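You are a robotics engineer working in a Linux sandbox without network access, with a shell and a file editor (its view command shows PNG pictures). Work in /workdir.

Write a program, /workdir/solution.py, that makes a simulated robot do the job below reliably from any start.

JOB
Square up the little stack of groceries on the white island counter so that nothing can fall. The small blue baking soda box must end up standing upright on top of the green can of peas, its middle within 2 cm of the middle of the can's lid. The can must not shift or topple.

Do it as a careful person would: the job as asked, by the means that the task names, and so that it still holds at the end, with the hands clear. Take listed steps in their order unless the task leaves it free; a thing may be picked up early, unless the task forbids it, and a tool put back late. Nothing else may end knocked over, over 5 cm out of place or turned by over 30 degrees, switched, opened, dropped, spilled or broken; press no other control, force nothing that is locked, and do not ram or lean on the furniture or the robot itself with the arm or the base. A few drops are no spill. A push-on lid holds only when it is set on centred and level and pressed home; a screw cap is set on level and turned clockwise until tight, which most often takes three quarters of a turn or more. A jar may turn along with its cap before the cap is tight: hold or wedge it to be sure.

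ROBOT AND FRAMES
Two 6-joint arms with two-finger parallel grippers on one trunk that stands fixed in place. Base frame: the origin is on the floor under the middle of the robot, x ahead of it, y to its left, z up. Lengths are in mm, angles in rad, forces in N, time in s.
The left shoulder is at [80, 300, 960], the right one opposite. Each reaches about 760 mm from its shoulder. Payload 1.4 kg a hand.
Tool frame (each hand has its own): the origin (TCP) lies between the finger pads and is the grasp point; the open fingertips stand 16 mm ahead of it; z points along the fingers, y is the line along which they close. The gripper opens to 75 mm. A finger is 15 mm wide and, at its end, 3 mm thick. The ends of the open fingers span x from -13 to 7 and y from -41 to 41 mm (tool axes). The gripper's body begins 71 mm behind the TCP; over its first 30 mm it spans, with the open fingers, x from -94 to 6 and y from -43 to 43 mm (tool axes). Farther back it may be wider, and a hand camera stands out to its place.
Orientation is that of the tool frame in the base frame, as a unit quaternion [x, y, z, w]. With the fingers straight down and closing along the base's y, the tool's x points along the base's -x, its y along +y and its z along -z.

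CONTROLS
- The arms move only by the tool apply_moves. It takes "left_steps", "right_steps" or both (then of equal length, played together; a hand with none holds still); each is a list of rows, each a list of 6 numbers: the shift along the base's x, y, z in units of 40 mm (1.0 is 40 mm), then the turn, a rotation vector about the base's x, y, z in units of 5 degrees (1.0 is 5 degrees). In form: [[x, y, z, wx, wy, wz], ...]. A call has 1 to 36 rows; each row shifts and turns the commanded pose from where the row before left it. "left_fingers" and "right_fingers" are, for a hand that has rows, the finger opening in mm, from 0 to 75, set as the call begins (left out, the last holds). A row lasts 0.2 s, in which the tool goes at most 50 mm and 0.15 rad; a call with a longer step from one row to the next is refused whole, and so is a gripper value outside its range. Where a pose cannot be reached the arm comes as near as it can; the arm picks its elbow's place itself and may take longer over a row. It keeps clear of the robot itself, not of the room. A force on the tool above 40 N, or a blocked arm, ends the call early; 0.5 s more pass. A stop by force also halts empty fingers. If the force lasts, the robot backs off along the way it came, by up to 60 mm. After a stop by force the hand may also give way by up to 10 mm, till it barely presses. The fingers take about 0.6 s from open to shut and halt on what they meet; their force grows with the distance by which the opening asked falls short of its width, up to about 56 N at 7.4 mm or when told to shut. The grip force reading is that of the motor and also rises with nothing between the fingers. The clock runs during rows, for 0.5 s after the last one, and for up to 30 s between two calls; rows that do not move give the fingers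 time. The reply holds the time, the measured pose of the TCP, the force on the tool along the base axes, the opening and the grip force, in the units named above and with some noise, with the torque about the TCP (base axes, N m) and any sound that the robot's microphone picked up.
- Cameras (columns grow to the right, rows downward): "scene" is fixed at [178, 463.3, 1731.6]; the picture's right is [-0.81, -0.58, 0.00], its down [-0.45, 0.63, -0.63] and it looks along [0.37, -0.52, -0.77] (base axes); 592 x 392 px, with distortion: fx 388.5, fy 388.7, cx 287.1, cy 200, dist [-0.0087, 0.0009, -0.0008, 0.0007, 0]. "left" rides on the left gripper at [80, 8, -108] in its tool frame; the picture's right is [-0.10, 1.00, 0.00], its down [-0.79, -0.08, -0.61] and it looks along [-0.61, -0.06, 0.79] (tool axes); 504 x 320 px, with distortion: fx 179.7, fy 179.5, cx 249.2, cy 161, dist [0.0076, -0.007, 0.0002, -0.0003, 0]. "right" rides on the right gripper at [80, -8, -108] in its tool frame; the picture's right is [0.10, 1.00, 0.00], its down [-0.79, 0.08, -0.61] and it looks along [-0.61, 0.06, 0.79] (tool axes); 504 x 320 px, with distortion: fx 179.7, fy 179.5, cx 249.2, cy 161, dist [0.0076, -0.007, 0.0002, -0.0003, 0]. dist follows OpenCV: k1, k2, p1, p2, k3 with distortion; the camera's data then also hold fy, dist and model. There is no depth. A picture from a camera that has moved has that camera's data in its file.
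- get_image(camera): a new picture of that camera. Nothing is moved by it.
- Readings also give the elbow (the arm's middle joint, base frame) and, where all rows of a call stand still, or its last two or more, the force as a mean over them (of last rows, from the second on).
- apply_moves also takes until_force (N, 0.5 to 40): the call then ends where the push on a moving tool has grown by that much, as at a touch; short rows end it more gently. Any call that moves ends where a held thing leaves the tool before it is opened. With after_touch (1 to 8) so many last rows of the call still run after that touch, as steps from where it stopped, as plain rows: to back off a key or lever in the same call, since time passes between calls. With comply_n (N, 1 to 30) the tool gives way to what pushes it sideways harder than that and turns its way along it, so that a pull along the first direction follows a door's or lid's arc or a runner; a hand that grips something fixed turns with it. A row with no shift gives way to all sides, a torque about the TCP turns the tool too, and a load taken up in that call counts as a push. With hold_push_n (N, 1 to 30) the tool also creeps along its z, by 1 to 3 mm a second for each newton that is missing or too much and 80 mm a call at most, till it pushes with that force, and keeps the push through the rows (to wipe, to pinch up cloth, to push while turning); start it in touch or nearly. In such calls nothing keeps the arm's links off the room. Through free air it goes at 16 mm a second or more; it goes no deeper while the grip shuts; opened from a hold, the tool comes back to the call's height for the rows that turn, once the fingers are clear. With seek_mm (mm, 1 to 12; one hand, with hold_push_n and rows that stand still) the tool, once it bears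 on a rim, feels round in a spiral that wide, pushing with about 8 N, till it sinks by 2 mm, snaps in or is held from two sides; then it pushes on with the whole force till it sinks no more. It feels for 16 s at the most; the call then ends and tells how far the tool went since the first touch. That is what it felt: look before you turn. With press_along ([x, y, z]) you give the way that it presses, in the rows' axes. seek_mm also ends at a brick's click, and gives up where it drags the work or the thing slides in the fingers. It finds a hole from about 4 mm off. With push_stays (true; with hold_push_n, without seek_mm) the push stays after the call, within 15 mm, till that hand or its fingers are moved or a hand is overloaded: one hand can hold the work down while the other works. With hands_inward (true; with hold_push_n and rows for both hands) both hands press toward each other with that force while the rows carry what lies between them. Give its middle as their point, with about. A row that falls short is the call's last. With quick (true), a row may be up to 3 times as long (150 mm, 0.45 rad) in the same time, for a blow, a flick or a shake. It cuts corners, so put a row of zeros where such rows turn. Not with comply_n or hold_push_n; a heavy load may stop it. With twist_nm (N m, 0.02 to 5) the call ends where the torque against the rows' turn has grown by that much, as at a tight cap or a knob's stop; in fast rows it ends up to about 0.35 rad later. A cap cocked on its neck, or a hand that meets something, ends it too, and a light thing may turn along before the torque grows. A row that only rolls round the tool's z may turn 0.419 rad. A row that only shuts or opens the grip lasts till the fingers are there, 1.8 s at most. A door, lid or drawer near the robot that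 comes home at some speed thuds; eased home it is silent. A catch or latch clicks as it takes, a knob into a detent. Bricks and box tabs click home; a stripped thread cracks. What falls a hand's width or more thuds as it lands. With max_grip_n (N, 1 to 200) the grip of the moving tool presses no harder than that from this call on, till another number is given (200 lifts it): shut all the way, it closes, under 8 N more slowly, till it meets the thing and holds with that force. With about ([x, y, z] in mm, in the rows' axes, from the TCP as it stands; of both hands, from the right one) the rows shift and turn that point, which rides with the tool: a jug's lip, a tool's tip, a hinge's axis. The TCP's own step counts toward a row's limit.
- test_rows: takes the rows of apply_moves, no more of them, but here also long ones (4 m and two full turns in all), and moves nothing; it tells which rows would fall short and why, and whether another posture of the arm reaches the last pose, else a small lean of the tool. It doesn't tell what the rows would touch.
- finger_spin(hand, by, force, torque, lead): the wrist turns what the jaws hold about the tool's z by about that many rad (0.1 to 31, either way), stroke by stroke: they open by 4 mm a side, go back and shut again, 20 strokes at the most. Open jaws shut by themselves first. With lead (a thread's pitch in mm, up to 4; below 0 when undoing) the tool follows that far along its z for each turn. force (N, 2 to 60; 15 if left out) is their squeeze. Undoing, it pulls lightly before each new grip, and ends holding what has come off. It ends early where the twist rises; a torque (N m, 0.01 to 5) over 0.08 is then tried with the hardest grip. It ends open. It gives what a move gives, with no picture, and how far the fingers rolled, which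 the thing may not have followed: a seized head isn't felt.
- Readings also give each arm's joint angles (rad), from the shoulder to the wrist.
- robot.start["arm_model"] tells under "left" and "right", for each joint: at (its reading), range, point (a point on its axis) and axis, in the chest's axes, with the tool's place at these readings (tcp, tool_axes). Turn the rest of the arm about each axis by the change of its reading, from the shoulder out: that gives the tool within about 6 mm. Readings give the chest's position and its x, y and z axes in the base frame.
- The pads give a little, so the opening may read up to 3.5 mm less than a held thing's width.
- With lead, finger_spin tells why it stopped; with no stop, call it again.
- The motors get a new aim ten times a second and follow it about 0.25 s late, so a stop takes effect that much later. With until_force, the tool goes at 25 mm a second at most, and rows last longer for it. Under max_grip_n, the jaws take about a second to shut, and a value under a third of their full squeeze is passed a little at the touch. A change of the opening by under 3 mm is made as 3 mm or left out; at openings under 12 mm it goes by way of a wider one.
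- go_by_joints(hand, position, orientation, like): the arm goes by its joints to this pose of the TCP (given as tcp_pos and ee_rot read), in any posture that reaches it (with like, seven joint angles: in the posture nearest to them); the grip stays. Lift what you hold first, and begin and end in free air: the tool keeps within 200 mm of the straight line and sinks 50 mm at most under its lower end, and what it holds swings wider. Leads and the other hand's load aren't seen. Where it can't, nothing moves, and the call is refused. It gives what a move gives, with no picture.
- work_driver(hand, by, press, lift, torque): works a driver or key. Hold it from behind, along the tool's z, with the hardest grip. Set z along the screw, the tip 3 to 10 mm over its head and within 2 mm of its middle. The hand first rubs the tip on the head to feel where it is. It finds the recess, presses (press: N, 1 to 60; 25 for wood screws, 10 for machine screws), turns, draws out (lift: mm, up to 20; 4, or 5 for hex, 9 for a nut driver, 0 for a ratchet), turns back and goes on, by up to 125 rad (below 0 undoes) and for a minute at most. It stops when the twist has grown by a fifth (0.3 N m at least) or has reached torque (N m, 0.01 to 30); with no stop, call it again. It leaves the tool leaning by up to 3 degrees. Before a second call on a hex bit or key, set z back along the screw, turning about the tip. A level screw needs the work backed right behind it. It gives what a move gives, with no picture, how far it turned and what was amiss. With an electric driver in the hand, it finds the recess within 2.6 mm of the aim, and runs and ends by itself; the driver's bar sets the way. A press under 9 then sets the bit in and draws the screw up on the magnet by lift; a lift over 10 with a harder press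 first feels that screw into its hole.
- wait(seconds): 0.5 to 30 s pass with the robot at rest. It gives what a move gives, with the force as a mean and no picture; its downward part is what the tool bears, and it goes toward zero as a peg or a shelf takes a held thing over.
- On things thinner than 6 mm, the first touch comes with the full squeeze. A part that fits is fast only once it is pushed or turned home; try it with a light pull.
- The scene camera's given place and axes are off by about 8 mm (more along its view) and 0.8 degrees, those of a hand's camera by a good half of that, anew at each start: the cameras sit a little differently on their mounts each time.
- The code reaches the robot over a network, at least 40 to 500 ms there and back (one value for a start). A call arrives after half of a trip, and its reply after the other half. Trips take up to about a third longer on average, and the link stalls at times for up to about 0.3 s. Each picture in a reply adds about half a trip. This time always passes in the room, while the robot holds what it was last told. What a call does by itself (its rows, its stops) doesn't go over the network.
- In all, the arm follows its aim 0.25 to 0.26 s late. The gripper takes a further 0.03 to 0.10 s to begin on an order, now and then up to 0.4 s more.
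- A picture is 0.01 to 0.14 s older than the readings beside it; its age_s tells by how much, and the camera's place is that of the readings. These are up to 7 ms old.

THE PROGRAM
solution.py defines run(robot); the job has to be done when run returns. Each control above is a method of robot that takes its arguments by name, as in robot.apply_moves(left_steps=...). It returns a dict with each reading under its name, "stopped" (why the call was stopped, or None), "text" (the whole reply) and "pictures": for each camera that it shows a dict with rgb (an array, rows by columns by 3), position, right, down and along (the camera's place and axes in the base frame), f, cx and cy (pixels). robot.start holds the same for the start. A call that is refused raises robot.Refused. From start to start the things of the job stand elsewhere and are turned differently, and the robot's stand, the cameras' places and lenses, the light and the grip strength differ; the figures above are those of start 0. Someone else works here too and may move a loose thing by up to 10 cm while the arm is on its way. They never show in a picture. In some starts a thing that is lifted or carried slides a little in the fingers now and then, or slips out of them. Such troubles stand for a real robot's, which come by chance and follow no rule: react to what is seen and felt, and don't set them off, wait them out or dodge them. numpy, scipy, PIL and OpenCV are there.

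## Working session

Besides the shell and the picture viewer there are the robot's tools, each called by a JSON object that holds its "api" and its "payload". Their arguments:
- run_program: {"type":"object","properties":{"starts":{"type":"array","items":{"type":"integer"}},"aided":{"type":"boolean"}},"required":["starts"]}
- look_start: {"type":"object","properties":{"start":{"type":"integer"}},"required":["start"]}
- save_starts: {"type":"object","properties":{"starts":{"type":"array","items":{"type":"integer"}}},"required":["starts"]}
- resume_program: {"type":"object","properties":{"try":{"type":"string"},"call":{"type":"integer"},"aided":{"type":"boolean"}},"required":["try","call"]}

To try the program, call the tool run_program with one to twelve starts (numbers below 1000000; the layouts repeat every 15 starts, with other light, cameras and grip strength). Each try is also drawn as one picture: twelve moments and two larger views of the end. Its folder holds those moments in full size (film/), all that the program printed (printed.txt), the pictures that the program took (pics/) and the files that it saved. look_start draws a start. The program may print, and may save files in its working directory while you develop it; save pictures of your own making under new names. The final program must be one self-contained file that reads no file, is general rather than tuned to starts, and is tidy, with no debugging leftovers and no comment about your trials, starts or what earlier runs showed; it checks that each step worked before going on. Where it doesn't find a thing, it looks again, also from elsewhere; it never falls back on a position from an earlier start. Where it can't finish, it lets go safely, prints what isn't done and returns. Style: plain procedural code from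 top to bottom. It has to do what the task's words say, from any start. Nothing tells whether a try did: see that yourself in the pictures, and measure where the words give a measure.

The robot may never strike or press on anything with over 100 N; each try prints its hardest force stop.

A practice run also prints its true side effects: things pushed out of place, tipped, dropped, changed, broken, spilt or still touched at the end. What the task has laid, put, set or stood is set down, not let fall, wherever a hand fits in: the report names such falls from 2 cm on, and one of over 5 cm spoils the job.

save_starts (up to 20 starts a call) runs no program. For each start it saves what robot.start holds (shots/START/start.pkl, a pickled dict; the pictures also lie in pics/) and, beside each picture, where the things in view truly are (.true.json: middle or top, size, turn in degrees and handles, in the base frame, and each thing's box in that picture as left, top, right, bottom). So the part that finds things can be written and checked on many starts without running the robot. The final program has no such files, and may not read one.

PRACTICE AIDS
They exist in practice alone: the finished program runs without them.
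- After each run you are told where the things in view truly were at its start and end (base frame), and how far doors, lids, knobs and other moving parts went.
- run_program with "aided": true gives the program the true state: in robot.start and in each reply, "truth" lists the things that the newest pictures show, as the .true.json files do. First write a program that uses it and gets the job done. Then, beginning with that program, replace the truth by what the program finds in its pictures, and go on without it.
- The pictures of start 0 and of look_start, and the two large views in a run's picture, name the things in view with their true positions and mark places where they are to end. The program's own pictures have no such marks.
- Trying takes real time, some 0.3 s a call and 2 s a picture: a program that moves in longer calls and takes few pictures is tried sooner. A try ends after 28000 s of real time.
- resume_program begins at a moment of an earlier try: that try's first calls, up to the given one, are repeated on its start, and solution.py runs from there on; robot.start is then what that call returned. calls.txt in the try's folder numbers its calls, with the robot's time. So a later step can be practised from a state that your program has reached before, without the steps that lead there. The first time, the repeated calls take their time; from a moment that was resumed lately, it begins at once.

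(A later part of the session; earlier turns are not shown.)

View /workdir/runs/013_start101/film.png

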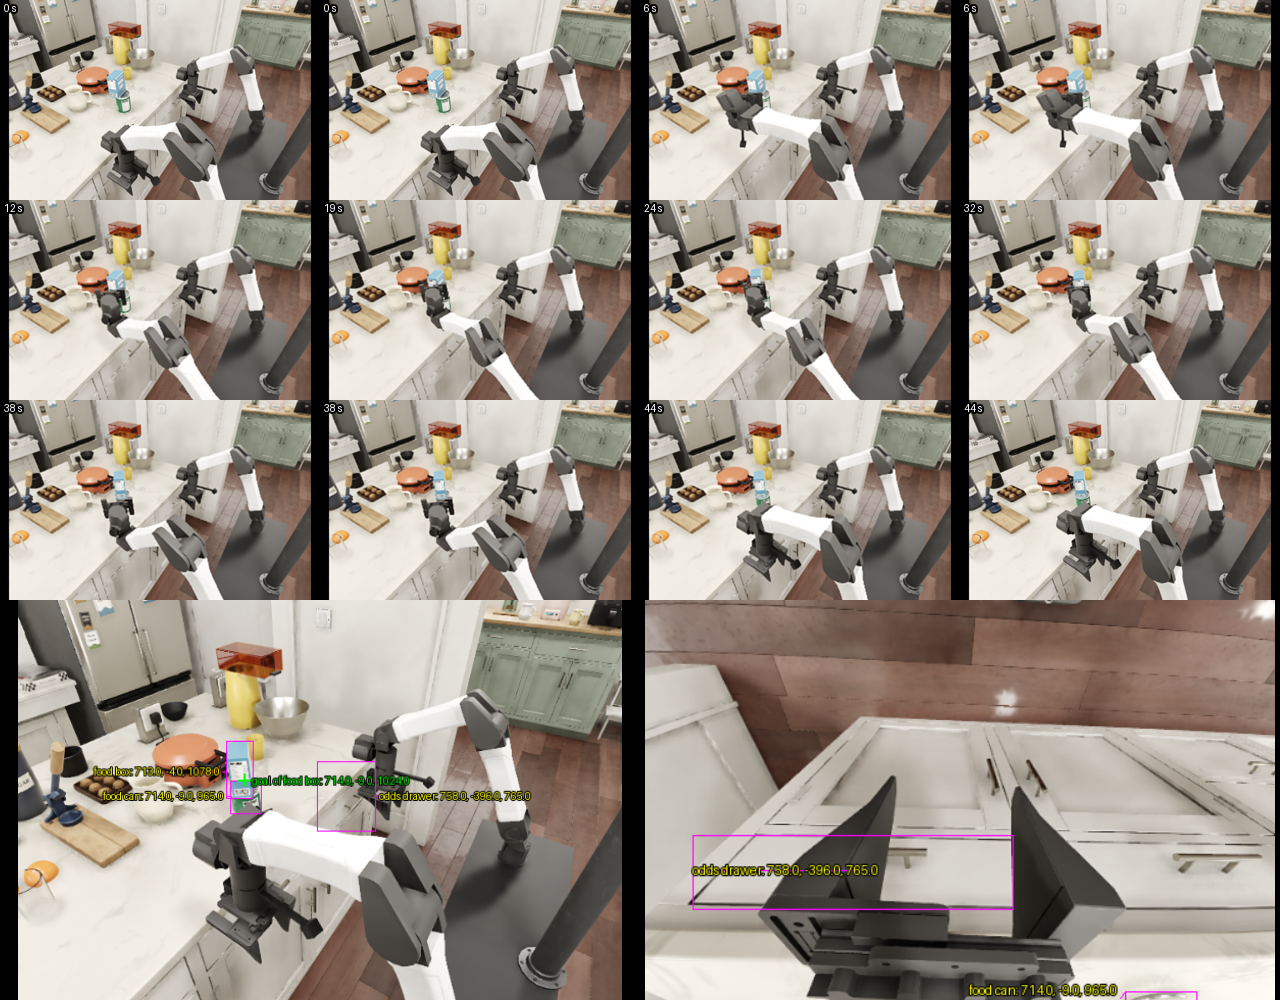

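```bash
cd /workdir; ls dev; wc -l dev/*.py solution.py; cat dev/build.py; cat dev/ctl.py
```

```text
a.png
b.png
build.py
c.png
cal.py
ctl.py
dbg.py
exp.py
fing.py
fing2.py
good_013.py
m.png
masks.py
mont.py
reach.py
rect.py
sheet.py
show.py
stiff.py
sum.py
tf.py
tp.py
tv.py
vis.py
    18 dev/build.py
    39 dev/cal.py
   375 dev/ctl.py
    33 dev/dbg.py
    79 dev/exp.py
    21 dev/fing.py
    24 dev/fing2.py
   806 dev/good_013.py
    24 dev/masks.py
    12 dev/mont.py
    27 dev/reach.py
    19 dev/rect.py
    19 dev/sheet.py
    22 dev/show.py
    18 dev/stiff.py
     6 dev/sum.py
    13 dev/tf.py
    12 dev/tp.py
    44 dev/tv.py
   398 dev/vis.py
   806 solution.py
  2815 total
import sys
src=open('/workdir/dev/vis.py').read()+open('/workdir/dev/ctl.py').read()
if len(sys.argv)>1 and sys.argv[1]=='final':
    src=''.join(l for l in src.splitlines(True) if not l.rstrip().endswith('# dbg'))
else:
    src+=open('/workdir/dev/dbg.py').read()
open('/workdir/solution.py','w').write(src)
import ast,builtins
tree=ast.parse(src); names=set(dir(builtins))
for n in ast.walk(tree):
    if isinstance(n,ast.Name) and not isinstance(n.ctx,ast.Load): names.add(n.id)
    elif isinstance(n,(ast.FunctionDef,ast.ClassDef)): names.add(n.name)
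    elif isinstance(n,ast.arg): names.add(n.arg)
    elif isinstance(n,ast.alias): names.add(n.asname or n.name)
    elif isinstance(n,ast.ExceptHandler) and n.name: names.add(n.name)
used={n.id for n in ast.walk(tree) if isinstance(n,ast.Name) and isinstance(n.ctx,ast.Load)}
top={n.name for n in tree.body if isinstance(n,ast.FunctionDef)}|{t.id for n in tree.body if isinstance(n,ast.Assign) for t in n.targets if isinstance(t,ast.Name)}
print('undefined:',used-names,'unused:',top-used-{'run'})


# The arm, mm.
SHOULDER = np.array([60.0, 300.0, 960.0])     # of the left arm: on its upright axis
WRIST_IN_TOOL = np.array([-43.5, 0.0, -166.5])
WRIST_LINK = 73.8
PLANNED_STRETCH = 507.0    # shoulder to wrist, with room left for corrections
FULL_STRETCH = 513.0
FINGERTIP = 16.0
OPEN = 75.0
FREE_ROWS = 222            # lower rows of a hand's picture show the gripper's body

JOINT_STIFFNESS = np.array([80e3, 80e3, 80e3, 80e3, 10e3, 10e3, 10e3])    # N mm / rad

GRIP_FORCE = 40.0          # N
SUPPORT = 3.2              # N, the share of the box's weight that the hand bears while it shifts the box
GRIP_HEIGHT = 38.0         # mm over the lid
CENTRED = 8.0              # mm, the box is left alone when it is this near the lid's middle
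GOOD_ENOUGH = 14.0         # mm, the job's 20 mm less what the camera may be out by


class Setback(Exception):
    """A step did not work out as it should."""


def new_arm(robot, hand):
    """What is known of an arm: its read pose (pos, axes), its commanded pose (aim, aim_axes) and its camera."""
    arm = {"robot": robot, "hand": hand, "side": 1 if hand == "left" else -1, "way_back": [], "near": False}
    take_reading(arm, robot.start)
    arm["aim"], arm["aim_axes"] = arm["home"] = arm["pos"], arm["axes"]
    shift = camera_shift(robot.start["pictures"][hand], arm["pos"], arm["axes"])
    arm["camera_shift"] = np.zeros(3) if shift is None else shift
    return arm


def take_reading(arm, reply):
    hand = arm["hand"]
    arm["pos"] = np.array(reply[hand + "_tcp_pos"], float)
    arm["axes"] = Rotation.from_quat(reply[hand + "_ee_rot"]).as_matrix()
    arm["width"] = reply[hand + "_width"]
    arm["angles"] = reply[hand + "_joint angles"]
    arm["reply"] = reply  # dbg


def is_open(arm):
    return arm["width"] > OPEN - 3


def stretch(arm, pos, axes):
    """Distance from shoulder to wrist that a tool pose needs; infinite if the wrist cannot bend that far aside."""
    wrist = pos + axes @ WRIST_IN_TOOL - SHOULDER * [1, arm["side"], 1]
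    radius = np.linalg.norm(wrist[:2])
    link = np.array([axes[:2, 2] @ wrist[:2] / radius, axes[2, 2]])
    if np.linalg.norm(link) < 0.12:
        return np.inf
    return np.linalg.norm([radius - 20.0, wrist[2]] - WRIST_LINK * unit(link))


def sag(arm, point):
    """Shift and turn by which the tool gives way, through its soft joints, to 1 N hanging at this point."""
    start = arm["robot"].start
    model = start["arm_model"][arm["hand"]]
    rotation, origin = np.array(start["chest axes"], float).T, np.array(start["chest position"], float)
    shift, rotvec = np.zeros(3), np.zeros(3)
    for pivot, axis, at, angle, stiffness in zip(model["point"], model["axis"], model["at"], arm["angles"], JOINT_STIFFNESS):
        pivot, axis = origin + rotation @ pivot, rotation @ axis
        give = -np.cross(axis, point - pivot)[2] / stiffness
        shift += give * np.cross(axis, arm["pos"] - pivot)
        rotvec += give * axis
        step = turn(axis * (angle - at))
        rotation, origin = step @ rotation, pivot + step @ (origin - pivot)
    return shift, rotvec


def move(arm, pos, axes, pace=25.0, fingers=None, rest=1, **options):
    """Shift the commanded pose along a straight line, by at most pace mm a row."""
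    shift, rotation = pos - arm["aim"], turn_between(arm["aim_axes"], axes)
    count = int(np.ceil(max(1.0, np.linalg.norm(shift) / pace, np.linalg.norm(rotation) / (0.005 * pace))))
    count = min(count, 36 - rest)
    row = [*(shift / 40 / count), *(np.degrees(rotation) / 5 / count)]
    options[arm["hand"] + "_steps"] = [row] * count + [[0.0] * 6] * rest
    if fingers is not None:
        options[arm["hand"] + "_fingers"] = fingers
    reply = arm["robot"].apply_moves(**options)
    take_reading(arm, reply)
    arm["aim"], arm["aim_axes"] = pos, axes
    note_move(arm)  # dbg
    astray = np.linalg.norm(pos - arm["pos"]) > 25 or np.linalg.norm(turn_between(arm["axes"], axes)) > 0.09
    if reply["stopped"] or (astray and is_open(arm)):
        arm["aim"], arm["aim_axes"] = arm["pos"], arm["axes"]
        raise Setback(reply["stopped"] or "the hand did not get to its place")


def set_fingers(arm, opening, rest=1, **options):
    move(arm, arm["aim"], arm["aim_axes"], fingers=opening, rest=rest, **options)


def settle(arm, pos, tolerance):
    """Correct the command until the TCP is near pos: the joints' friction leaves the tool short of its aim.

    The tolerance is given along the tool's axes.
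    """
    for _ in range(5):
        error = (pos - arm["pos"]) @ arm["axes"]
        aim = arm["aim"] + arm["axes"] @ (error * (np.abs(error) > tolerance))
        if (np.abs(error) <= tolerance).all() or stretch(arm, aim, arm["aim_axes"]) > FULL_STRETCH:
            break
        move(arm, aim, arm["aim_axes"], pace=8.0)


def hand_picture(arm):
    reply = arm["robot"].get_image(camera=arm["hand"])
    pic = dict(reply["pictures"][arm["hand"]], free_rows=FREE_ROWS)
    pic["position"] = np.asarray(pic["position"]) + arm["axes"] @ arm["camera_shift"]
    note_picture(arm, pic, reply)  # dbg
    return pic


def look(arm, finder, *hints):
    """The stack as this finder gets it from the hand's camera."""
    for _ in range(2):
        stack = finder(hand_picture(arm), *hints)
        note_stack(arm, stack)  # dbg
        if stack is not None:
            return stack
    raise Setback("the stack was not seen clearly")


def look_again(arm, stack):
    """A closer look at a stack that should not have moved."""
    seen = look(arm, find_from_hand, stack)
    if np.linalg.norm(seen["box"] - stack["box"]) > 25:
        raise Setback("the stack is not where it was")
    return seen


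def tool_axes(frame, pitch):
    """Fingers along the frame's x, pitched down by this angle, closing along its y, with the camera underneath."""
    return (frame @ turn([0, pitch, 0]))[:, ::-1] * [-1, 1, 1]


def grip_span(skew, hook):
    """Width that the box's end takes up between fingers that come at this angle and pass its corner by hook."""
    return (2 * BOX_HALF[1] + hook * np.sin(abs(skew))) / np.cos(skew)


def corner_lead(skew):
    """How far short of the box's middle lies the corner that the outer finger has to pass."""
    return BOX_HALF[0] * np.cos(skew) - BOX_HALF[1] * np.sin(abs(skew))


def grip_pose(stack, grip, gap=None):
    """Tool pose with the open fingers round the box's near end or, with a gap, their tips that far short of it.

    A grip is (skew, hook, pitch). Where the arm cannot reach in line with the box, the fingers come in skew
    and turn the box into line as they close; pitching them up gains some more reach.
    """
    skew, hook, pitch = grip
    frame = stack["axes"] @ turn(skew * UP)
    corner = BOX_HALF[0] * np.sin(abs(skew)) + BOX_HALF[1] * np.cos(skew)
    tips = hook - corner_lead(skew) if gap is None else -BOX_HALF[0] - gap
    offset = [tips - FINGERTIP, np.sign(skew) * (corner - grip_span(skew, hook) / 2), GRIP_HEIGHT - BOX_HALF[2]]
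    return stack["box"] + frame @ offset, tool_axes(frame, pitch)


def choose_grip(arm, stack):
    """The straightest and deepest grip within the arm's reach as (cost, grip), or (inf, None)."""
    options = [(np.inf, None)]
    for grip in itertools.product(np.radians(np.arange(-34, 35, 2)), (54, 46, 38, 32, 26, 21, 16, 12), (0, -0.08, -0.16)):
        skew, hook, pitch = grip
        room = OPEN - grip_span(skew, hook)
        if room < 8:
            continue
        pos, axes = grip_pose(stack, grip)
        centred = stack["box"] + off_centre(stack) + (pos - stack["box"]) @ axes[:, ::2] @ axes[:, ::2].T
        if max(stretch(arm, pos, axes), stretch(arm, centred, axes)) < PLANNED_STRETCH:
            options.append((15 * abs(skew) + 120 / hook + 100 / room - 12 * pitch, grip))
    return min(options, key=lambda option: option[0])


def reachable_grip(arm, stack):
    grip = choose_grip(arm, stack)[1]
    note("  grip", grip and (round(np.degrees(grip[0])), *grip[1:]))  # dbg
    if grip is None:
        raise Setback("the box is out of reach")
    return grip


def bearing(arm, point):
    """Direction of a point from the arm's shoulder, about the upright."""
    x, y, _ = point - SHOULDER * [1, arm["side"], 1]
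    return np.arctan2(y, x)


def choose_arm(arms, stack):
    """The arm with the best grip, and the stack with the box's long axis pointing away from that arm."""
    ends = [dict(stack, axes=stack["axes"] * [way, way, 1]) for way in (1, -1)]
    options = [(arm, end) for arm in arms for end in ends
               if end["axes"][:, 0] @ turn(bearing(arm, end["box"]) * UP)[:, 0] >= 0]
    return min(options, key=lambda option: choose_grip(*option)[0])


def viewpoint(arm, stack, swing):
    """A pose well short of the box's end from which the hand's camera sees the whole stack."""
    easy = bearing(arm, stack["box"])
    yaw = np.arctan2(stack["axes"][1, 0], stack["axes"][0, 0])
    frame = turn((easy + np.clip(yaw - easy + swing, -0.6, 0.6)) * UP)
    return stack["box"] + frame @ [-190, 0, 15], tool_axes(frame, 0.26)


def go_out(arm, pos, axes):
    """Move to a pose in free air, and keep it for the way back."""
    if not arm["way_back"]:
        arm["way_back"].append((arm["home"][0] + 90 * UP, arm["home"][1]))
        move(arm, *arm["way_back"][0])
    arm["way_back"][1:] = [(pos, axes)]
    move(arm, pos, axes)


def find_stack(robot, arms):
    """The stack as the fixed camera sees it or, failing that, as a raised hand sees it."""
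    for _ in range(2):
        reply = robot.get_image(camera="scene")
        stack = find_from_afar(reply["pictures"]["scene"], 7.0, 0.008)
        note_scene(reply, stack)  # dbg
        if stack is not None:
            return stack
    for arm, yaw in itertools.product(arms, (-0.7, -0.2)):
        go_out(arm, np.array([430.0, 250.0 * arm["side"], 1230.0]), tool_axes(turn(yaw * arm["side"] * UP), 0.9))
        stack = find_from_afar(hand_picture(arm), 25.0, 0.05)
        note_stack(arm, stack)  # dbg
        withdraw(arm)
        if stack is not None:
            return stack
    raise Setback("the box was not found standing on the can")


def line_up(arm, stack, swing):
    """Bring the hand in front of the box's end, looking at every stage, and give the stack as the hand sees it."""
    go_out(arm, *viewpoint(arm, stack, swing))
    stack = look(arm, find_from_hand, stack)
    skew, hook, _ = reachable_grip(arm, stack)
    arm["near"] = True
    move(arm, *grip_pose(stack, (skew, hook, 0), 60), pace=20.0)
    return look_again(arm, stack)


def reach_round_box(arm, stack):
    """Slide the open fingers round the box's end."""
    pos, axes = grip_pose(stack, reachable_grip(arm, stack), 25)
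    move(arm, pos, axes, pace=15.0)
    settle(arm, pos, (12, 3, 8))
    stack = look_again(arm, stack)
    grip = reachable_grip(arm, stack)
    pos, axes = grip_pose(stack, grip, 15)
    move(arm, pos, axes, pace=8.0)
    settle(arm, pos, (12, 2, 8))
    pos, axes = grip_pose(stack, grip)
    move(arm, arm["aim"] + (pos - arm["pos"]) @ axes[:, 2] * axes[:, 2], axes, pace=8.0)
    stack = look(arm, follow, stack, False)
    settle(arm, grip_pose(stack, grip)[0], (14, 2.5, 3))
    return stack, grip


def close_on_box(arm, stack, grip):
    """Shut the fingers on the box. The hand leans toward the can, so that the box is not nudged off it."""
    skew, hook, _ = grip
    up = stack["up"]
    left = unit(arm["axes"][:, 1] - (arm["axes"][:, 1] @ up) * up)
    ahead = np.cross(left, up)
    creep = BOX_HALF[0] - corner_lead(skew)
    lean = np.clip(off_centre(stack) @ left, -1.5 - creep / 2, 1.5 + creep / 2)
    aim = arm["aim"] + ((stack["box"] - arm["pos"]) @ left + lean) * left
    if stretch(arm, aim, arm["aim_axes"]) > FULL_STRETCH:
        aim = arm["aim"]
    move(arm, aim, arm["aim_axes"], pace=3.0, fingers=min(OPEN, grip_span(skew, hook) + 10))
    set_fingers(arm, 0, rest=6, max_grip_n=GRIP_FORCE)
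    check_hold(arm)
    box = stack["box"] + (arm["pos"] - stack["box"]) @ left * left + 0.7 * creep * ahead
    return look(arm, follow, dict(stack, box=box, axes=np.column_stack([ahead, left, up])), False)


def check_hold(arm):
    if abs(arm["width"] - 2 * BOX_HALF[1]) > 7:
        raise Setback("the box is not held squarely in the fingers")


def look_at_held(arm, stack, pos, axes):
    """Look again at a box that has moved with the tool since the tool was at this pose."""
    rotation = arm["axes"] @ axes.T
    guess = dict(stack, box=arm["pos"] + rotation @ (stack["box"] - pos), axes=rotation @ stack["axes"])
    return look(arm, follow, guess, True)


def centre_box(arm, stack):
    """Bear most of the box's weight, so that it cannot drag the can along, and ease it to the middle of the lid."""
    pos, axes = arm["pos"], arm["axes"]
    height, level = pos[2], axes
    shift, rotvec = sag(arm, stack["box"])
    move(arm, pos - SUPPORT * shift, turn(-SUPPORT * rotvec) @ axes, pace=8.0)
    for _ in range(6):
        check_hold(arm)
        if arm["pos"][2] > height + 15:
            raise Setback("the box slid in the fingers")
        stack = look_at_held(arm, stack, pos, axes)
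        pos, axes = arm["pos"], arm["axes"]
        aim = arm["aim"] + off_centre(stack)
        if np.linalg.norm(off_centre(stack)) < 3 or stretch(arm, aim, arm["aim_axes"]) > FULL_STRETCH:
            break
        move(arm, aim, arm["aim_axes"], pace=4.0)
    move(arm, np.append(arm["pos"][:2], height), level, pace=6.0)
    return stack


def let_go(arm):
    """Leave all of the box's weight to the can, open the fingers and draw them straight back."""
    for _ in range(3):
        if is_open(arm) or np.linalg.norm(arm["aim"] - arm["pos"]) < 8:
            break
        move(arm, arm["pos"], arm["axes"], pace=6.0)
    if not is_open(arm):
        set_fingers(arm, max(arm["width"], 2 * BOX_HALF[1]) + 5 if arm["width"] < 65 else OPEN)
        set_fingers(arm, OPEN)
    back = unit(arm["axes"][:, 2] * [1, 1, 0])
    move(arm, arm["aim"] - 105 * back + 6 * UP, arm["aim_axes"], pace=10.0)
    arm["near"] = False


def withdraw(arm):
    """Let go of whatever is held and take the hand back the way it came."""
    if arm["near"]:
        let_go(arm)
    while arm["way_back"]:
        move(arm, *arm["way_back"][-1])
        arm["way_back"].pop()


def square_up(arm, stack, swing):
    """Centre the box on the can; gives how far off the middle it is seen to stand afterwards."""
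    stack = line_up(arm, stack, swing)
    for _ in range(3):
        if np.linalg.norm(off_centre(stack)) <= CENTRED:
            break
        arm["near"] = True
        stack, grip = reach_round_box(arm, stack)
        stack = close_on_box(arm, stack, grip)
        stack = centre_box(arm, stack)
        let_go(arm)
        stack = look_again(arm, standing_stack(stack["box"], stack["axes"], can_offset(stack)))
    return np.linalg.norm(off_centre(stack))


def run(robot):
    arms = [new_arm(robot, "left"), new_arm(robot, "right")]
    for swing in (0.0, 0.3, -0.3, 0.0, 0.5):
        try:
            for arm in arms:
                withdraw(arm)
            arm, stack = choose_arm(arms, find_stack(robot, arms))
            distance = square_up(arm, stack, swing)
            withdraw(arm)
            if distance <= GOOD_ENOUGH:
                print("Done: the box stands on the can, %.0f mm from the middle of its lid." % distance)
                return
            trouble = "the box stands %.0f mm from the middle of the lid" % distance
        except (Setback, robot.Refused) as setback:
            trouble = setback
        print("Setback: %s." % trouble)
        note("SETBACK", trouble)  # dbg
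    try:
        for arm in arms:
            withdraw(arm)
    except (Setback, robot.Refused) as setback:
        print("The hand could not be drawn back: %s." % setback)
    print("Not done: the box was not seen to stand centred on the can.")
```

```bash
cd /workdir; cat dev/vis.py
```

```text
import itertools

import cv2
import numpy as np
from scipy.ndimage import gaussian_filter1d, map_coordinates
from scipy.optimize import least_squares
from scipy.spatial.transform import Rotation

# Sizes of the things, mm. Box axes: long side, thin side, up.
BOX_HALF = np.array([42.5, 25.0, 57.5])
BOX_BAND = 6.0         # white band along the top and foot of the broad faces
BOX_PANELS = [(-5.8, 50.0, 20.8), (-50.0, -29.8, 19.7)]
CAN_RADIUS = 37.5
CAN_HEIGHT = 111.0
LABEL_TOP = 11.8       # the green label begins this far under the lid
LABEL_FOOT = 102.0     # and ends this far under it
COUNTER_HEIGHT = 910.0
COLOUR_BLEED = 0.35    # px by which the blue spreads over the box's edge
BOX_CORNERS = np.array(list(itertools.product((-1, 1), repeat=3))) * BOX_HALF
DIRECTIONS = np.array([[np.cos(a), np.sin(a)] for a in np.radians(np.arange(0, 360, 12))]).T
UP = np.array([0.0, 0.0, 1.0])


def note_fits(fits): pass  # dbg
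def unit(v):
    return v / np.linalg.norm(v, axis=-1, keepdims=True)


def turn(rotvec):
    return Rotation.from_rotvec(rotvec).as_matrix()


def turn_between(start, end):
    """Rotation vector, in base axes, that takes one set of axes to the other."""
    return Rotation.from_matrix(end @ start.T).as_rotvec()


def project(pic, points):
    """Pixels of base-frame points."""
    d = np.asarray(points) - pic["position"]
    depth = np.maximum(d @ pic["along"], 5.0)
    x, y = d @ pic["right"] / depth, d @ pic["down"] / depth
    k1, k2, p1, p2, k3 = pic.get("dist", np.zeros(5))
    r2 = np.minimum(x * x + y * y, 3.0)
    gain = 1 + r2 * (k1 + r2 * (k2 + r2 * k3))
    u = x * gain + 2 * p1 * x * y + p2 * (r2 + 2 * x * x)
    v = y * gain + p1 * (r2 + 2 * y * y) + 2 * p2 * x * y
    return np.stack([pic["cx"] + pic["f"] * u, pic["cy"] + pic.get("fy", pic["f"]) * v], -1)


def ray(pic, pixel):
    x, y = (pixel[0] - pic["cx"]) / pic["f"], (pixel[1] - pic["cy"]) / pic["f"]
    return unit(pic["along"] + x * pic["right"] + y * pic["down"])


def colour_maps(pic):
    """Maps of how blue (box) and how green (can) each pixel is, with masks from strict to lenient for glare."""
    image = np.asarray(pic["rgb"], np.float32)
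    high, low = image.max(2), image.min(2)
    grey = (low >= np.percentile(low, 40)) & (high < 250) & (high - low < 0.3 * high)
    if grey.sum() > 500:
        cast = np.median(image[grey], 0)
        image = image * (cast[1] / cast) ** np.clip((255 - low[..., None]) / 30, 0, 1)
    r, g, b = cv2.split(cv2.GaussianBlur(image, (0, 0), 0.7))
    strengths = {"box": np.maximum(np.minimum(b - r, 2.2 * (g - r)), 0) * (b > g - 10),
                 "can": np.maximum(np.minimum(g - r, 1.5 * (g - b)), 0)}
    return [dict(strengths,
                 box_mask=(b - r > strict * 0.12 * b + 6) & (g - r > 0.4 * (b - r)) & (g - r < 0.95 * (b - r)) & (b > 30),
                 can_mask=(g - r > strict * 0.17 * g + 4) & (g - b > strict * 0.10 * g + 2) & (b > r - 0.1 * g) & (g > 35))
            for strict in (1.0, 0.55, 0.25)]


def blobs(mask, gap, least):
    """Pixels of each patch of the mask, largest first; gaps of that width are bridged."""
    joined = cv2.dilate(mask.astype(np.uint8), np.ones((gap, gap), np.uint8))
    count, labels = cv2.connectedComponents(joined)
    sizes = np.bincount(labels[mask], minlength=count)
    return [np.argwhere(mask & (labels == k))[:, ::-1].astype(float)
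            for k in np.argsort(-sizes)[:5] if sizes[k] >= least]


def standing_stack(box, axes, offset):
    """A stack whose can lies under the box, shifted by offset along the box's sides."""
    return {"box": box, "axes": axes, "up": axes[:, 2],
            "lid": box + axes @ [offset[0], offset[1], -BOX_HALF[2]]}


def can_offset(stack):
    """Middle of the lid from the middle of the box's underside, in the box's axes."""
    return stack["axes"].T @ (stack["lid"] - stack["box"]) + [0, 0, BOX_HALF[2]]


def can_points(stack, spokes, depths):
    """Points on the can's wall, given by their rough directions and depths under the lid."""
    up = stack["up"]
    flat = unit(spokes - np.outer(spokes @ up, up))
    return stack["lid"] + CAN_RADIUS * flat - np.outer(depths, up)


def rough_box(pic, pixels, guess, yaws, slack):
    """Box poses whose outlines wrap these pixels, best first, with their misfit."""
    seen = (pixels @ DIRECTIONS).max(0)
    scale = max(1.0, 0.015 * np.ptp(pixels, axis=0).max())

    def axes(x):
        return turn(x[3] * guess["up"]) @ guess["axes"]

    def misfit(x):
        outline = (project(pic, x[:3] + BOX_CORNERS @ axes(x).T) @ DIRECTIONS).max(0)
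        return np.append((outline - seen) / scale, (x - [*guess["box"], 0]) / slack)

    sight = ray(pic, (pixels.min(0) + pixels.max(0)) / 2)
    start = pic["position"] + sight * np.linalg.norm(guess["box"] - pic["position"])
    fits = [least_squares(misfit, [*start, yaw], loss="soft_l1", x_scale=[50, 50, 50, 1], max_nfev=30)
            for yaw in yaws]
    return [(fit.cost, fit.x[:3], axes(fit.x)) for fit in sorted(fits, key=lambda fit: fit.cost)]


def behind_box(pic, stack, points):
    """Which of the points the box hides from the camera."""
    eye = (pic["position"] - stack["box"]) @ stack["axes"]
    step = (points - stack["box"]) @ stack["axes"] - eye
    step = np.where(np.abs(step) < 1e-6, 1e-6, step)
    a, b = (-BOX_HALF - 2 - eye) / step, (BOX_HALF + 2 - eye) / step
    enter, leave = np.minimum(a, b).max(-1), np.maximum(a, b).min(-1)
    return (enter < leave) & (enter < 1)


def behind_can(pic, stack, points):
    """Which of the points the can hides from the camera."""
    along = np.linspace(0.4, 1.0, 40)[:, None, None]
    d = pic["position"] + along * (points - pic["position"]) - stack["lid"]
    height = d @ stack["up"]
    radius = np.linalg.norm(d - height[..., None] * stack["up"], axis=-1)
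    return ((height < -0.3) & (height > -CAN_HEIGHT) & (radius < CAN_RADIUS + 2)).any(0)


def in_picture(pic, pixels, margin):
    """Which pixels lie in the part of the picture that the gripper's body leaves free."""
    height, width = pic["rgb"].shape[:2]
    height = pic.get("free_rows", height)
    return ((pixels >= margin) & (pixels <= np.array([width, height]) - 1 - margin)).all(-1)


def facing_spokes(pic, stack, fractions):
    """Directions on the can's wall, from one outline (-1) over its near side to the other (1)."""
    d = pic["position"] - stack["lid"]
    d = d - (d @ stack["up"]) * stack["up"]
    angles = np.asarray(fractions) * np.arccos(min(CAN_RADIUS / np.linalg.norm(d), 0.9))
    return np.outer(np.cos(angles), unit(d)) + np.outer(np.sin(angles), np.cross(stack["up"], unit(d)))


def rough_can(pic, maps, stack, heights):
    """The stack with its can shifted so that its label wraps the green under the box, or None."""
    across, down = np.meshgrid(np.linspace(-1, 1, 9), np.linspace(LABEL_TOP, LABEL_FOOT, 16))
    wall = can_points(stack, facing_spokes(pic, stack, across.ravel()), down.ravel())
    region = np.zeros(maps["can_mask"].shape, np.uint8)
    cv2.fillConvexPoly(region, cv2.convexHull(project(pic, wall).astype(np.int32)), 1)
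    patches = [p for p in blobs(maps["can_mask"], 5, 25)
               if region[p[:, 1].astype(int), p[:, 0].astype(int)].mean() > 0.2]
    if not patches:
        return None
    green = np.vstack(patches)
    reach = green @ DIRECTIONS
    whole = in_picture(pic, green[reach.argmax(0)], 4)
    steps = np.arange(-44, 45, 4.0)
    shifts = np.array(list(itertools.product(steps, steps, heights))) @ stack["axes"].T
    points = wall + shifts[:, None]
    pixels = project(pic, points)
    shown = in_picture(pic, pixels, -6) & ~behind_box(pic, stack, points)
    pixels = np.where(shown[..., None], pixels, green.mean(0)).astype(np.float32)
    outline = (pixels @ DIRECTIONS.astype(np.float32)).max(1)
    misfit = (outline - reach.max(0)) * np.linalg.norm(stack["lid"] - pic["position"]) / pic["f"]
    cost = (np.log1p((misfit / 3) ** 2) * whole - 0.15 * np.minimum(misfit, 0)).sum(1)
    return dict(stack, lid=stack["lid"] + shifts[np.argmin(cost)])


def box_outline(pic, stack):
    """Points along the border of the box's blue, in its own axes, and their outward normals in the picture."""
    eye = (pic["position"] - stack["box"]) @ stack["axes"]
    lines = []
    for run in range(3):
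        i, j = (run + 1) % 3, (run + 2) % 3
        for si, sj in itertools.product((-1, 1), repeat=2):
            faces = (si * eye[i] > BOX_HALF[i], sj * eye[j] > BOX_HALF[j])
            if faces[0] != faces[1]:
                ends = np.zeros((2, 3))
                ends[:, i], ends[:, j], ends[:, run] = si * BOX_HALF[i], sj * BOX_HALF[j], [-BOX_HALF[run], BOX_HALF[run]]
                if run == 0 and faces[0]:
                    ends[:, 2] -= sj * BOX_BAND
                lines.append((ends, np.zeros(3), 1))
    if abs(eye[0]) > BOX_HALF[0] + abs(eye[1]) and "free_rows" in pic:
        for low, high, half in BOX_PANELS:
            x = np.sign(eye[0]) * BOX_HALF[0]
            lines += [(np.array([[x, -half, z], [x, half, z]]), np.array([x, 0, (low + high) / 2]), -1) for z in (low, high)]
            lines += [(np.array([[x, y, low], [x, y, high]]), np.array([x, 0, low]), -1) for y in (-half, half)]
    points, normals = [], []
    for ends, inner, way in lines:
        a, b, middle = project(pic, stack["box"] + np.vstack([ends, inner]) @ stack["axes"].T)
        count = int(np.clip(np.linalg.norm(b - a) / 3, 2, 30 if way > 0 else 12))
        normal = unit(np.array([b[1] - a[1], a[0] - b[0]]))
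        points += list(ends[0] + np.outer(np.linspace(0.08, 0.92, count), ends[1] - ends[0]))
        normals += [normal * way * np.sign(normal @ (a - middle))] * count
    return np.array(points), np.array(normals)


def can_outline(pic, stack):
    """Spokes and depths along the border of the can's label, and their outward normals in the picture."""
    arc, side = np.linspace(-0.85, 0.85, 25), np.linspace(LABEL_TOP + 3, LABEL_FOOT - 3, 25)
    one, none = np.ones(25), np.zeros(25)
    across = np.concatenate([arc, arc, -one, one])
    depths = np.concatenate([LABEL_TOP * one, LABEL_FOOT * one, side, side])
    on_arc = np.concatenate([one, one, none, none])
    spokes = facing_spokes(pic, stack, across)
    pixels = project(pic, can_points(stack, spokes, depths))
    further = can_points(stack, facing_spokes(pic, stack, across + 0.01 * on_arc), depths + 1 - on_arc)
    normals = unit((project(pic, further) - pixels)[:, ::-1] * [1, -1])
    inner = can_points(stack, facing_spokes(pic, stack, across * on_arc), depths + np.concatenate([one, -one, none, none]))
    outward = np.sign((normals * (pixels - project(pic, inner))).sum(1))
    return spokes, depths, normals * outward[:, None]


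def edge_pixels(maps, name, pixels, normals, span):
    """Where the thing's colour ends along each normal, and whether such an edge was found."""
    offsets = np.arange(-span - 3, span + 3.1, 0.5)
    grid = pixels[:, None] + offsets[:, None] * normals[:, None]

    def profile(image):
        return map_coordinates(image.astype(np.float32), [grid[..., 1], grid[..., 0]], order=1, mode="nearest")

    fall = -gaussian_filter1d(profile(maps[name]), 1.0, axis=1, order=1)
    mask = profile(maps[name + "_mask"])
    beyond = np.cumsum(mask[:, ::-1], 1)[:, ::-1]
    inner = np.arange(6, len(offsets) - 6)
    inside = np.max([mask[:, inner - k] for k in range(1, 6)], 0)
    peak = (fall[:, inner] >= fall[:, inner - 1]) & (fall[:, inner] > fall[:, inner + 1]) & (fall[:, inner] > 1.5)
    score = peak * (inside > 0.5) * np.sqrt(np.abs(fall[:, inner])) / (1 + beyond[:, inner + 5] / 3)
    score = score / (1 + (offsets[inner] / span) ** 2)
    rows, best = np.arange(len(pixels)), inner[score.argmax(1)]
    before, at, after = fall[rows, best - 1], fall[rows, best], fall[rows, best + 1]
    offset = offsets[best] + 0.25 * (before - after) / np.minimum(before - 2 * at + after, -1e-6)
    return pixels + offset[:, None] * normals, (score.max(1) > 0) & (beyond[rows, best + 5] < 6)


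def shifted(stack, x):
    """The stack after small moves: box shift, box turn, can shift, can turn."""
    return {"box": stack["box"] + x[:3], "axes": turn(x[3:6]) @ stack["axes"],
            "lid": stack["lid"] + x[6:9], "up": turn(x[9:12]) @ stack["up"]}


def refine(pic, maps, stack, expected):
    """Fit box and can to their edges in the picture. expected(stack) gives the misfit of what else is known.

    The result also tells how much of each outline in view was found where the fit puts it.
    """
    coarse = max(3.0, 6.0 * pic["f"] / np.linalg.norm(stack["box"] - pic["position"]))
    for span in np.concatenate([np.geomspace(coarse, 2.5, 7), [2.5] * 3]):
        corners, box_normals = box_outline(pic, stack)
        spokes, depths, can_normals = can_outline(pic, stack)

        def model(s):
            return np.vstack([s["box"] + corners @ s["axes"].T, can_points(s, spokes, depths)])

        points, count = model(stack), len(corners)
        pixels, normals = project(pic, points), np.vstack([box_normals, can_normals])
        hidden = np.concatenate([behind_can(pic, stack, points[:count]), behind_box(pic, stack, points[count:])])
        shown = ~hidden & in_picture(pic, pixels, 3)
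        box_edge, box_found = edge_pixels(maps, "box", pixels[:count], box_normals, span)
        can_edge, can_found = edge_pixels(maps, "can", pixels[count:], can_normals, span)
        edges = np.vstack([box_edge - COLOUR_BLEED * box_normals, can_edge])
        used = np.concatenate([box_found, can_found]) & shown

        def misfit(x):
            s = shifted(stack, x)
            return np.concatenate([((project(pic, model(s)) - edges) * normals).sum(1), expected(s)])

        miss = misfit(np.zeros(12))
        slopes = np.column_stack([(misfit(1e-4 * step) - miss) / 1e-4 for step in np.eye(12)])
        damping = np.diag(np.tile(np.repeat([1 / 15, 1 / 0.1], 3), 2) ** 2)
        weights, x = np.ones(len(miss)), np.zeros(12)
        for _ in range(6):
            left = (miss + slopes @ x)[:len(used)]
            weights[:len(used)] = 0.7 * used / (1 + (left / (0.3 * span)) ** 2) ** 1.5
            x = -np.linalg.solve(slopes.T @ (slopes * weights[:, None]) + damping, slopes.T @ (weights * miss))
        stack = shifted(stack, x)
    agree = used / (1 + (left / 1.2) ** 2)
    stack["box_share"] = agree[:count].sum() / max(shown[:count].sum(), 10)
    stack["can_share"] = agree[count:].sum() / max(shown[count:].sum(), 20)
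    stack["score"] = 2 * stack["box_share"] + stack["can_share"] - 0.01 * (expected(stack) ** 2).sum()
    stack["dbg"] = (edges, used, agree > 0.5, project(pic, model(stack)), shown)  # dbg
    return stack


def resting(stack):
    """Misfit of the box standing flat on the lid."""
    return np.append(can_offset(stack)[2] / 0.3, (stack["axes"][:, 2] - stack["up"]) / 0.002)


def off_centre(stack):
    """Level vector from the middle of the box to the axis of the can."""
    d = stack["lid"] - stack["box"]
    return d - (d @ stack["up"]) * stack["up"]


def best_fit(fits, least_share):
    """The best of the fits that show a box standing on a can with enough of both outlines found, or None."""
    note_fits(fits)  # dbg
    sound = [s for s in fits if s["box_share"] > least_share and s["can_share"] > 0.4 * least_share
             and np.linalg.norm(off_centre(s)) < CAN_RADIUS + 5]
    return max(sound, key=lambda s: s["score"], default=None)


def find_from_afar(pic, height_error, tilt_error):
    """The standing stack, wherever on the counter it is, in a picture taken from above; or None."""
    height = COUNTER_HEIGHT + CAN_HEIGHT + BOX_HALF[2]

    def expected(s):
        return np.concatenate([resting(s), (s["up"] - UP) / tilt_error, [(s["box"][2] - height) / height_error]])

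    fits = []
    for maps in colour_maps(pic):
        for pixels in blobs(maps["box_mask"], 3, 120):
            sight = ray(pic, pixels.mean(0))
            if sight[2] > -0.1:
                continue
            middle = pic["position"] + sight * (height - pic["position"][2]) / sight[2]
            poses = rough_box(pic, pixels, standing_stack(middle, np.eye(3), (0, 0)), np.radians([0, 45, 90, 135]),
                              [200, 200, height_error / 3, 100])
            tried = []
            for cost, box, axes in poses:
                if cost > 2 * poses[0][0] + 5 or any(abs(axes[:, 0] @ other) > 0.99 for other in tried):
                    continue
                tried.append(axes[:, 0])
                stack = rough_can(pic, maps, standing_stack(box, axes, (0, 0)), [0])
                if stack is not None:
                    fits.append(refine(pic, maps, stack, expected))
    return best_fit(fits, 0.35)


def find_from_hand(pic, guess):
    """The standing stack in a hand camera's picture that shows the whole box, or None."""
    def expected(s):
        return np.concatenate([resting(s), (s["up"] - guess["up"]) / 0.05, (s["box"] - guess["box"]) / 50,
                               (s["axes"][:, 0] - guess["axes"][:, 0]) / 0.1])

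    fits = []
    for maps in colour_maps(pic):
        fits.append(refine(pic, maps, guess, expected))
        for pixels in blobs(maps["box_mask"], 5, 150)[:2]:
            _, box, axes = rough_box(pic, pixels, guess, [0.0], [100, 100, 30, 0.03])[0]
            stack = rough_can(pic, maps, standing_stack(box, axes, (0, 0)), [-8, -4, 0, 4, 8])
            if stack is None:
                continue
            for yaw in (0, -0.08, 0.08):
                start = standing_stack(box, turn(yaw * guess["up"]) @ axes, can_offset(stack))
                fits.append(refine(pic, maps, start, expected))
    return best_fit(fits, 0.5)


def follow(pic, guess, held):
    """The stack near where it is expected, in a view too close to show all of the box; or None."""
    def expected(s):
        near = [(s["box"] - guess["box"]) / 8, (s["lid"] - guess["lid"]) / 8,
                turn_between(guess["axes"], s["axes"]) / 0.05, (s["up"] - guess["up"]) / 0.02]
        return np.concatenate(near if held else near + [resting(s)])

    return best_fit([refine(pic, maps, guess, expected) for maps in colour_maps(pic)], 0.45)


# Outline of an open finger as its hand's camera sees it, in tool axes: from its inner edge over the tip.
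FINGER_OUTLINE = np.array([[-19.3, 37.5, -3], [-14.5, 37.5, 3.7], [-9.3, 37.5, 10], [-6.3, 37.5, 13], [-3, 37.5, 16],
                           [1.5, 37.5, 16], [5.5, 37.7, 16], [6, 40.5, 15.5], [6, 41.5, 10], [6, 42.5, 3],
                           [6, 44, -4], [6, 45.5, -10], [6, 50, -21]])


def camera_shift(pic, tcp, axes):
    """How far the hand's camera sits from its given place, in tool axes, told by the open fingers; or None."""
    grey = cv2.GaussianBlur(np.asarray(pic["rgb"], np.float32).mean(2), (0, 0), 0.7)
    points, normals = [], []
    for side in (1, -1):
        outline = tcp + (FINGER_OUTLINE * [1, side, 1]) @ axes.T
        across = unit(np.diff(project(pic, outline), axis=0)[:, ::-1] * [1, -1])
        inner = np.sign(across[0] @ (project(pic, tcp) - project(pic, tcp + side * axes[:, 1])))
        for part in (0.25, 0.75):
            points.append(outline[:-1] + part * np.diff(outline, axis=0))
            normals.append(across * inner)
    points, normals = np.vstack(points), np.vstack(normals)
    best = np.zeros(3)
    for step, count, gap in ((1.5, 11, 2.0), (0.4, 6, 1.0)):
        steps = step * np.arange(-count, count + 1)
        shifts = best + np.array(list(itertools.product(steps, repeat=3)))
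        pixels = project(pic, points - (shifts @ axes.T)[:, None])
        outside, inside = (map_coordinates(grey, np.moveaxis(pixels + way * gap * normals, -1, 0)[::-1], order=1)
                           for way in (1, -1))
        contrast = outside - inside
        winner = np.argmax(np.clip(contrast, 0, 90).sum(1))
        best = shifts[winner]
    return best if (contrast[winner] > 12).mean() > 0.7 else None
```

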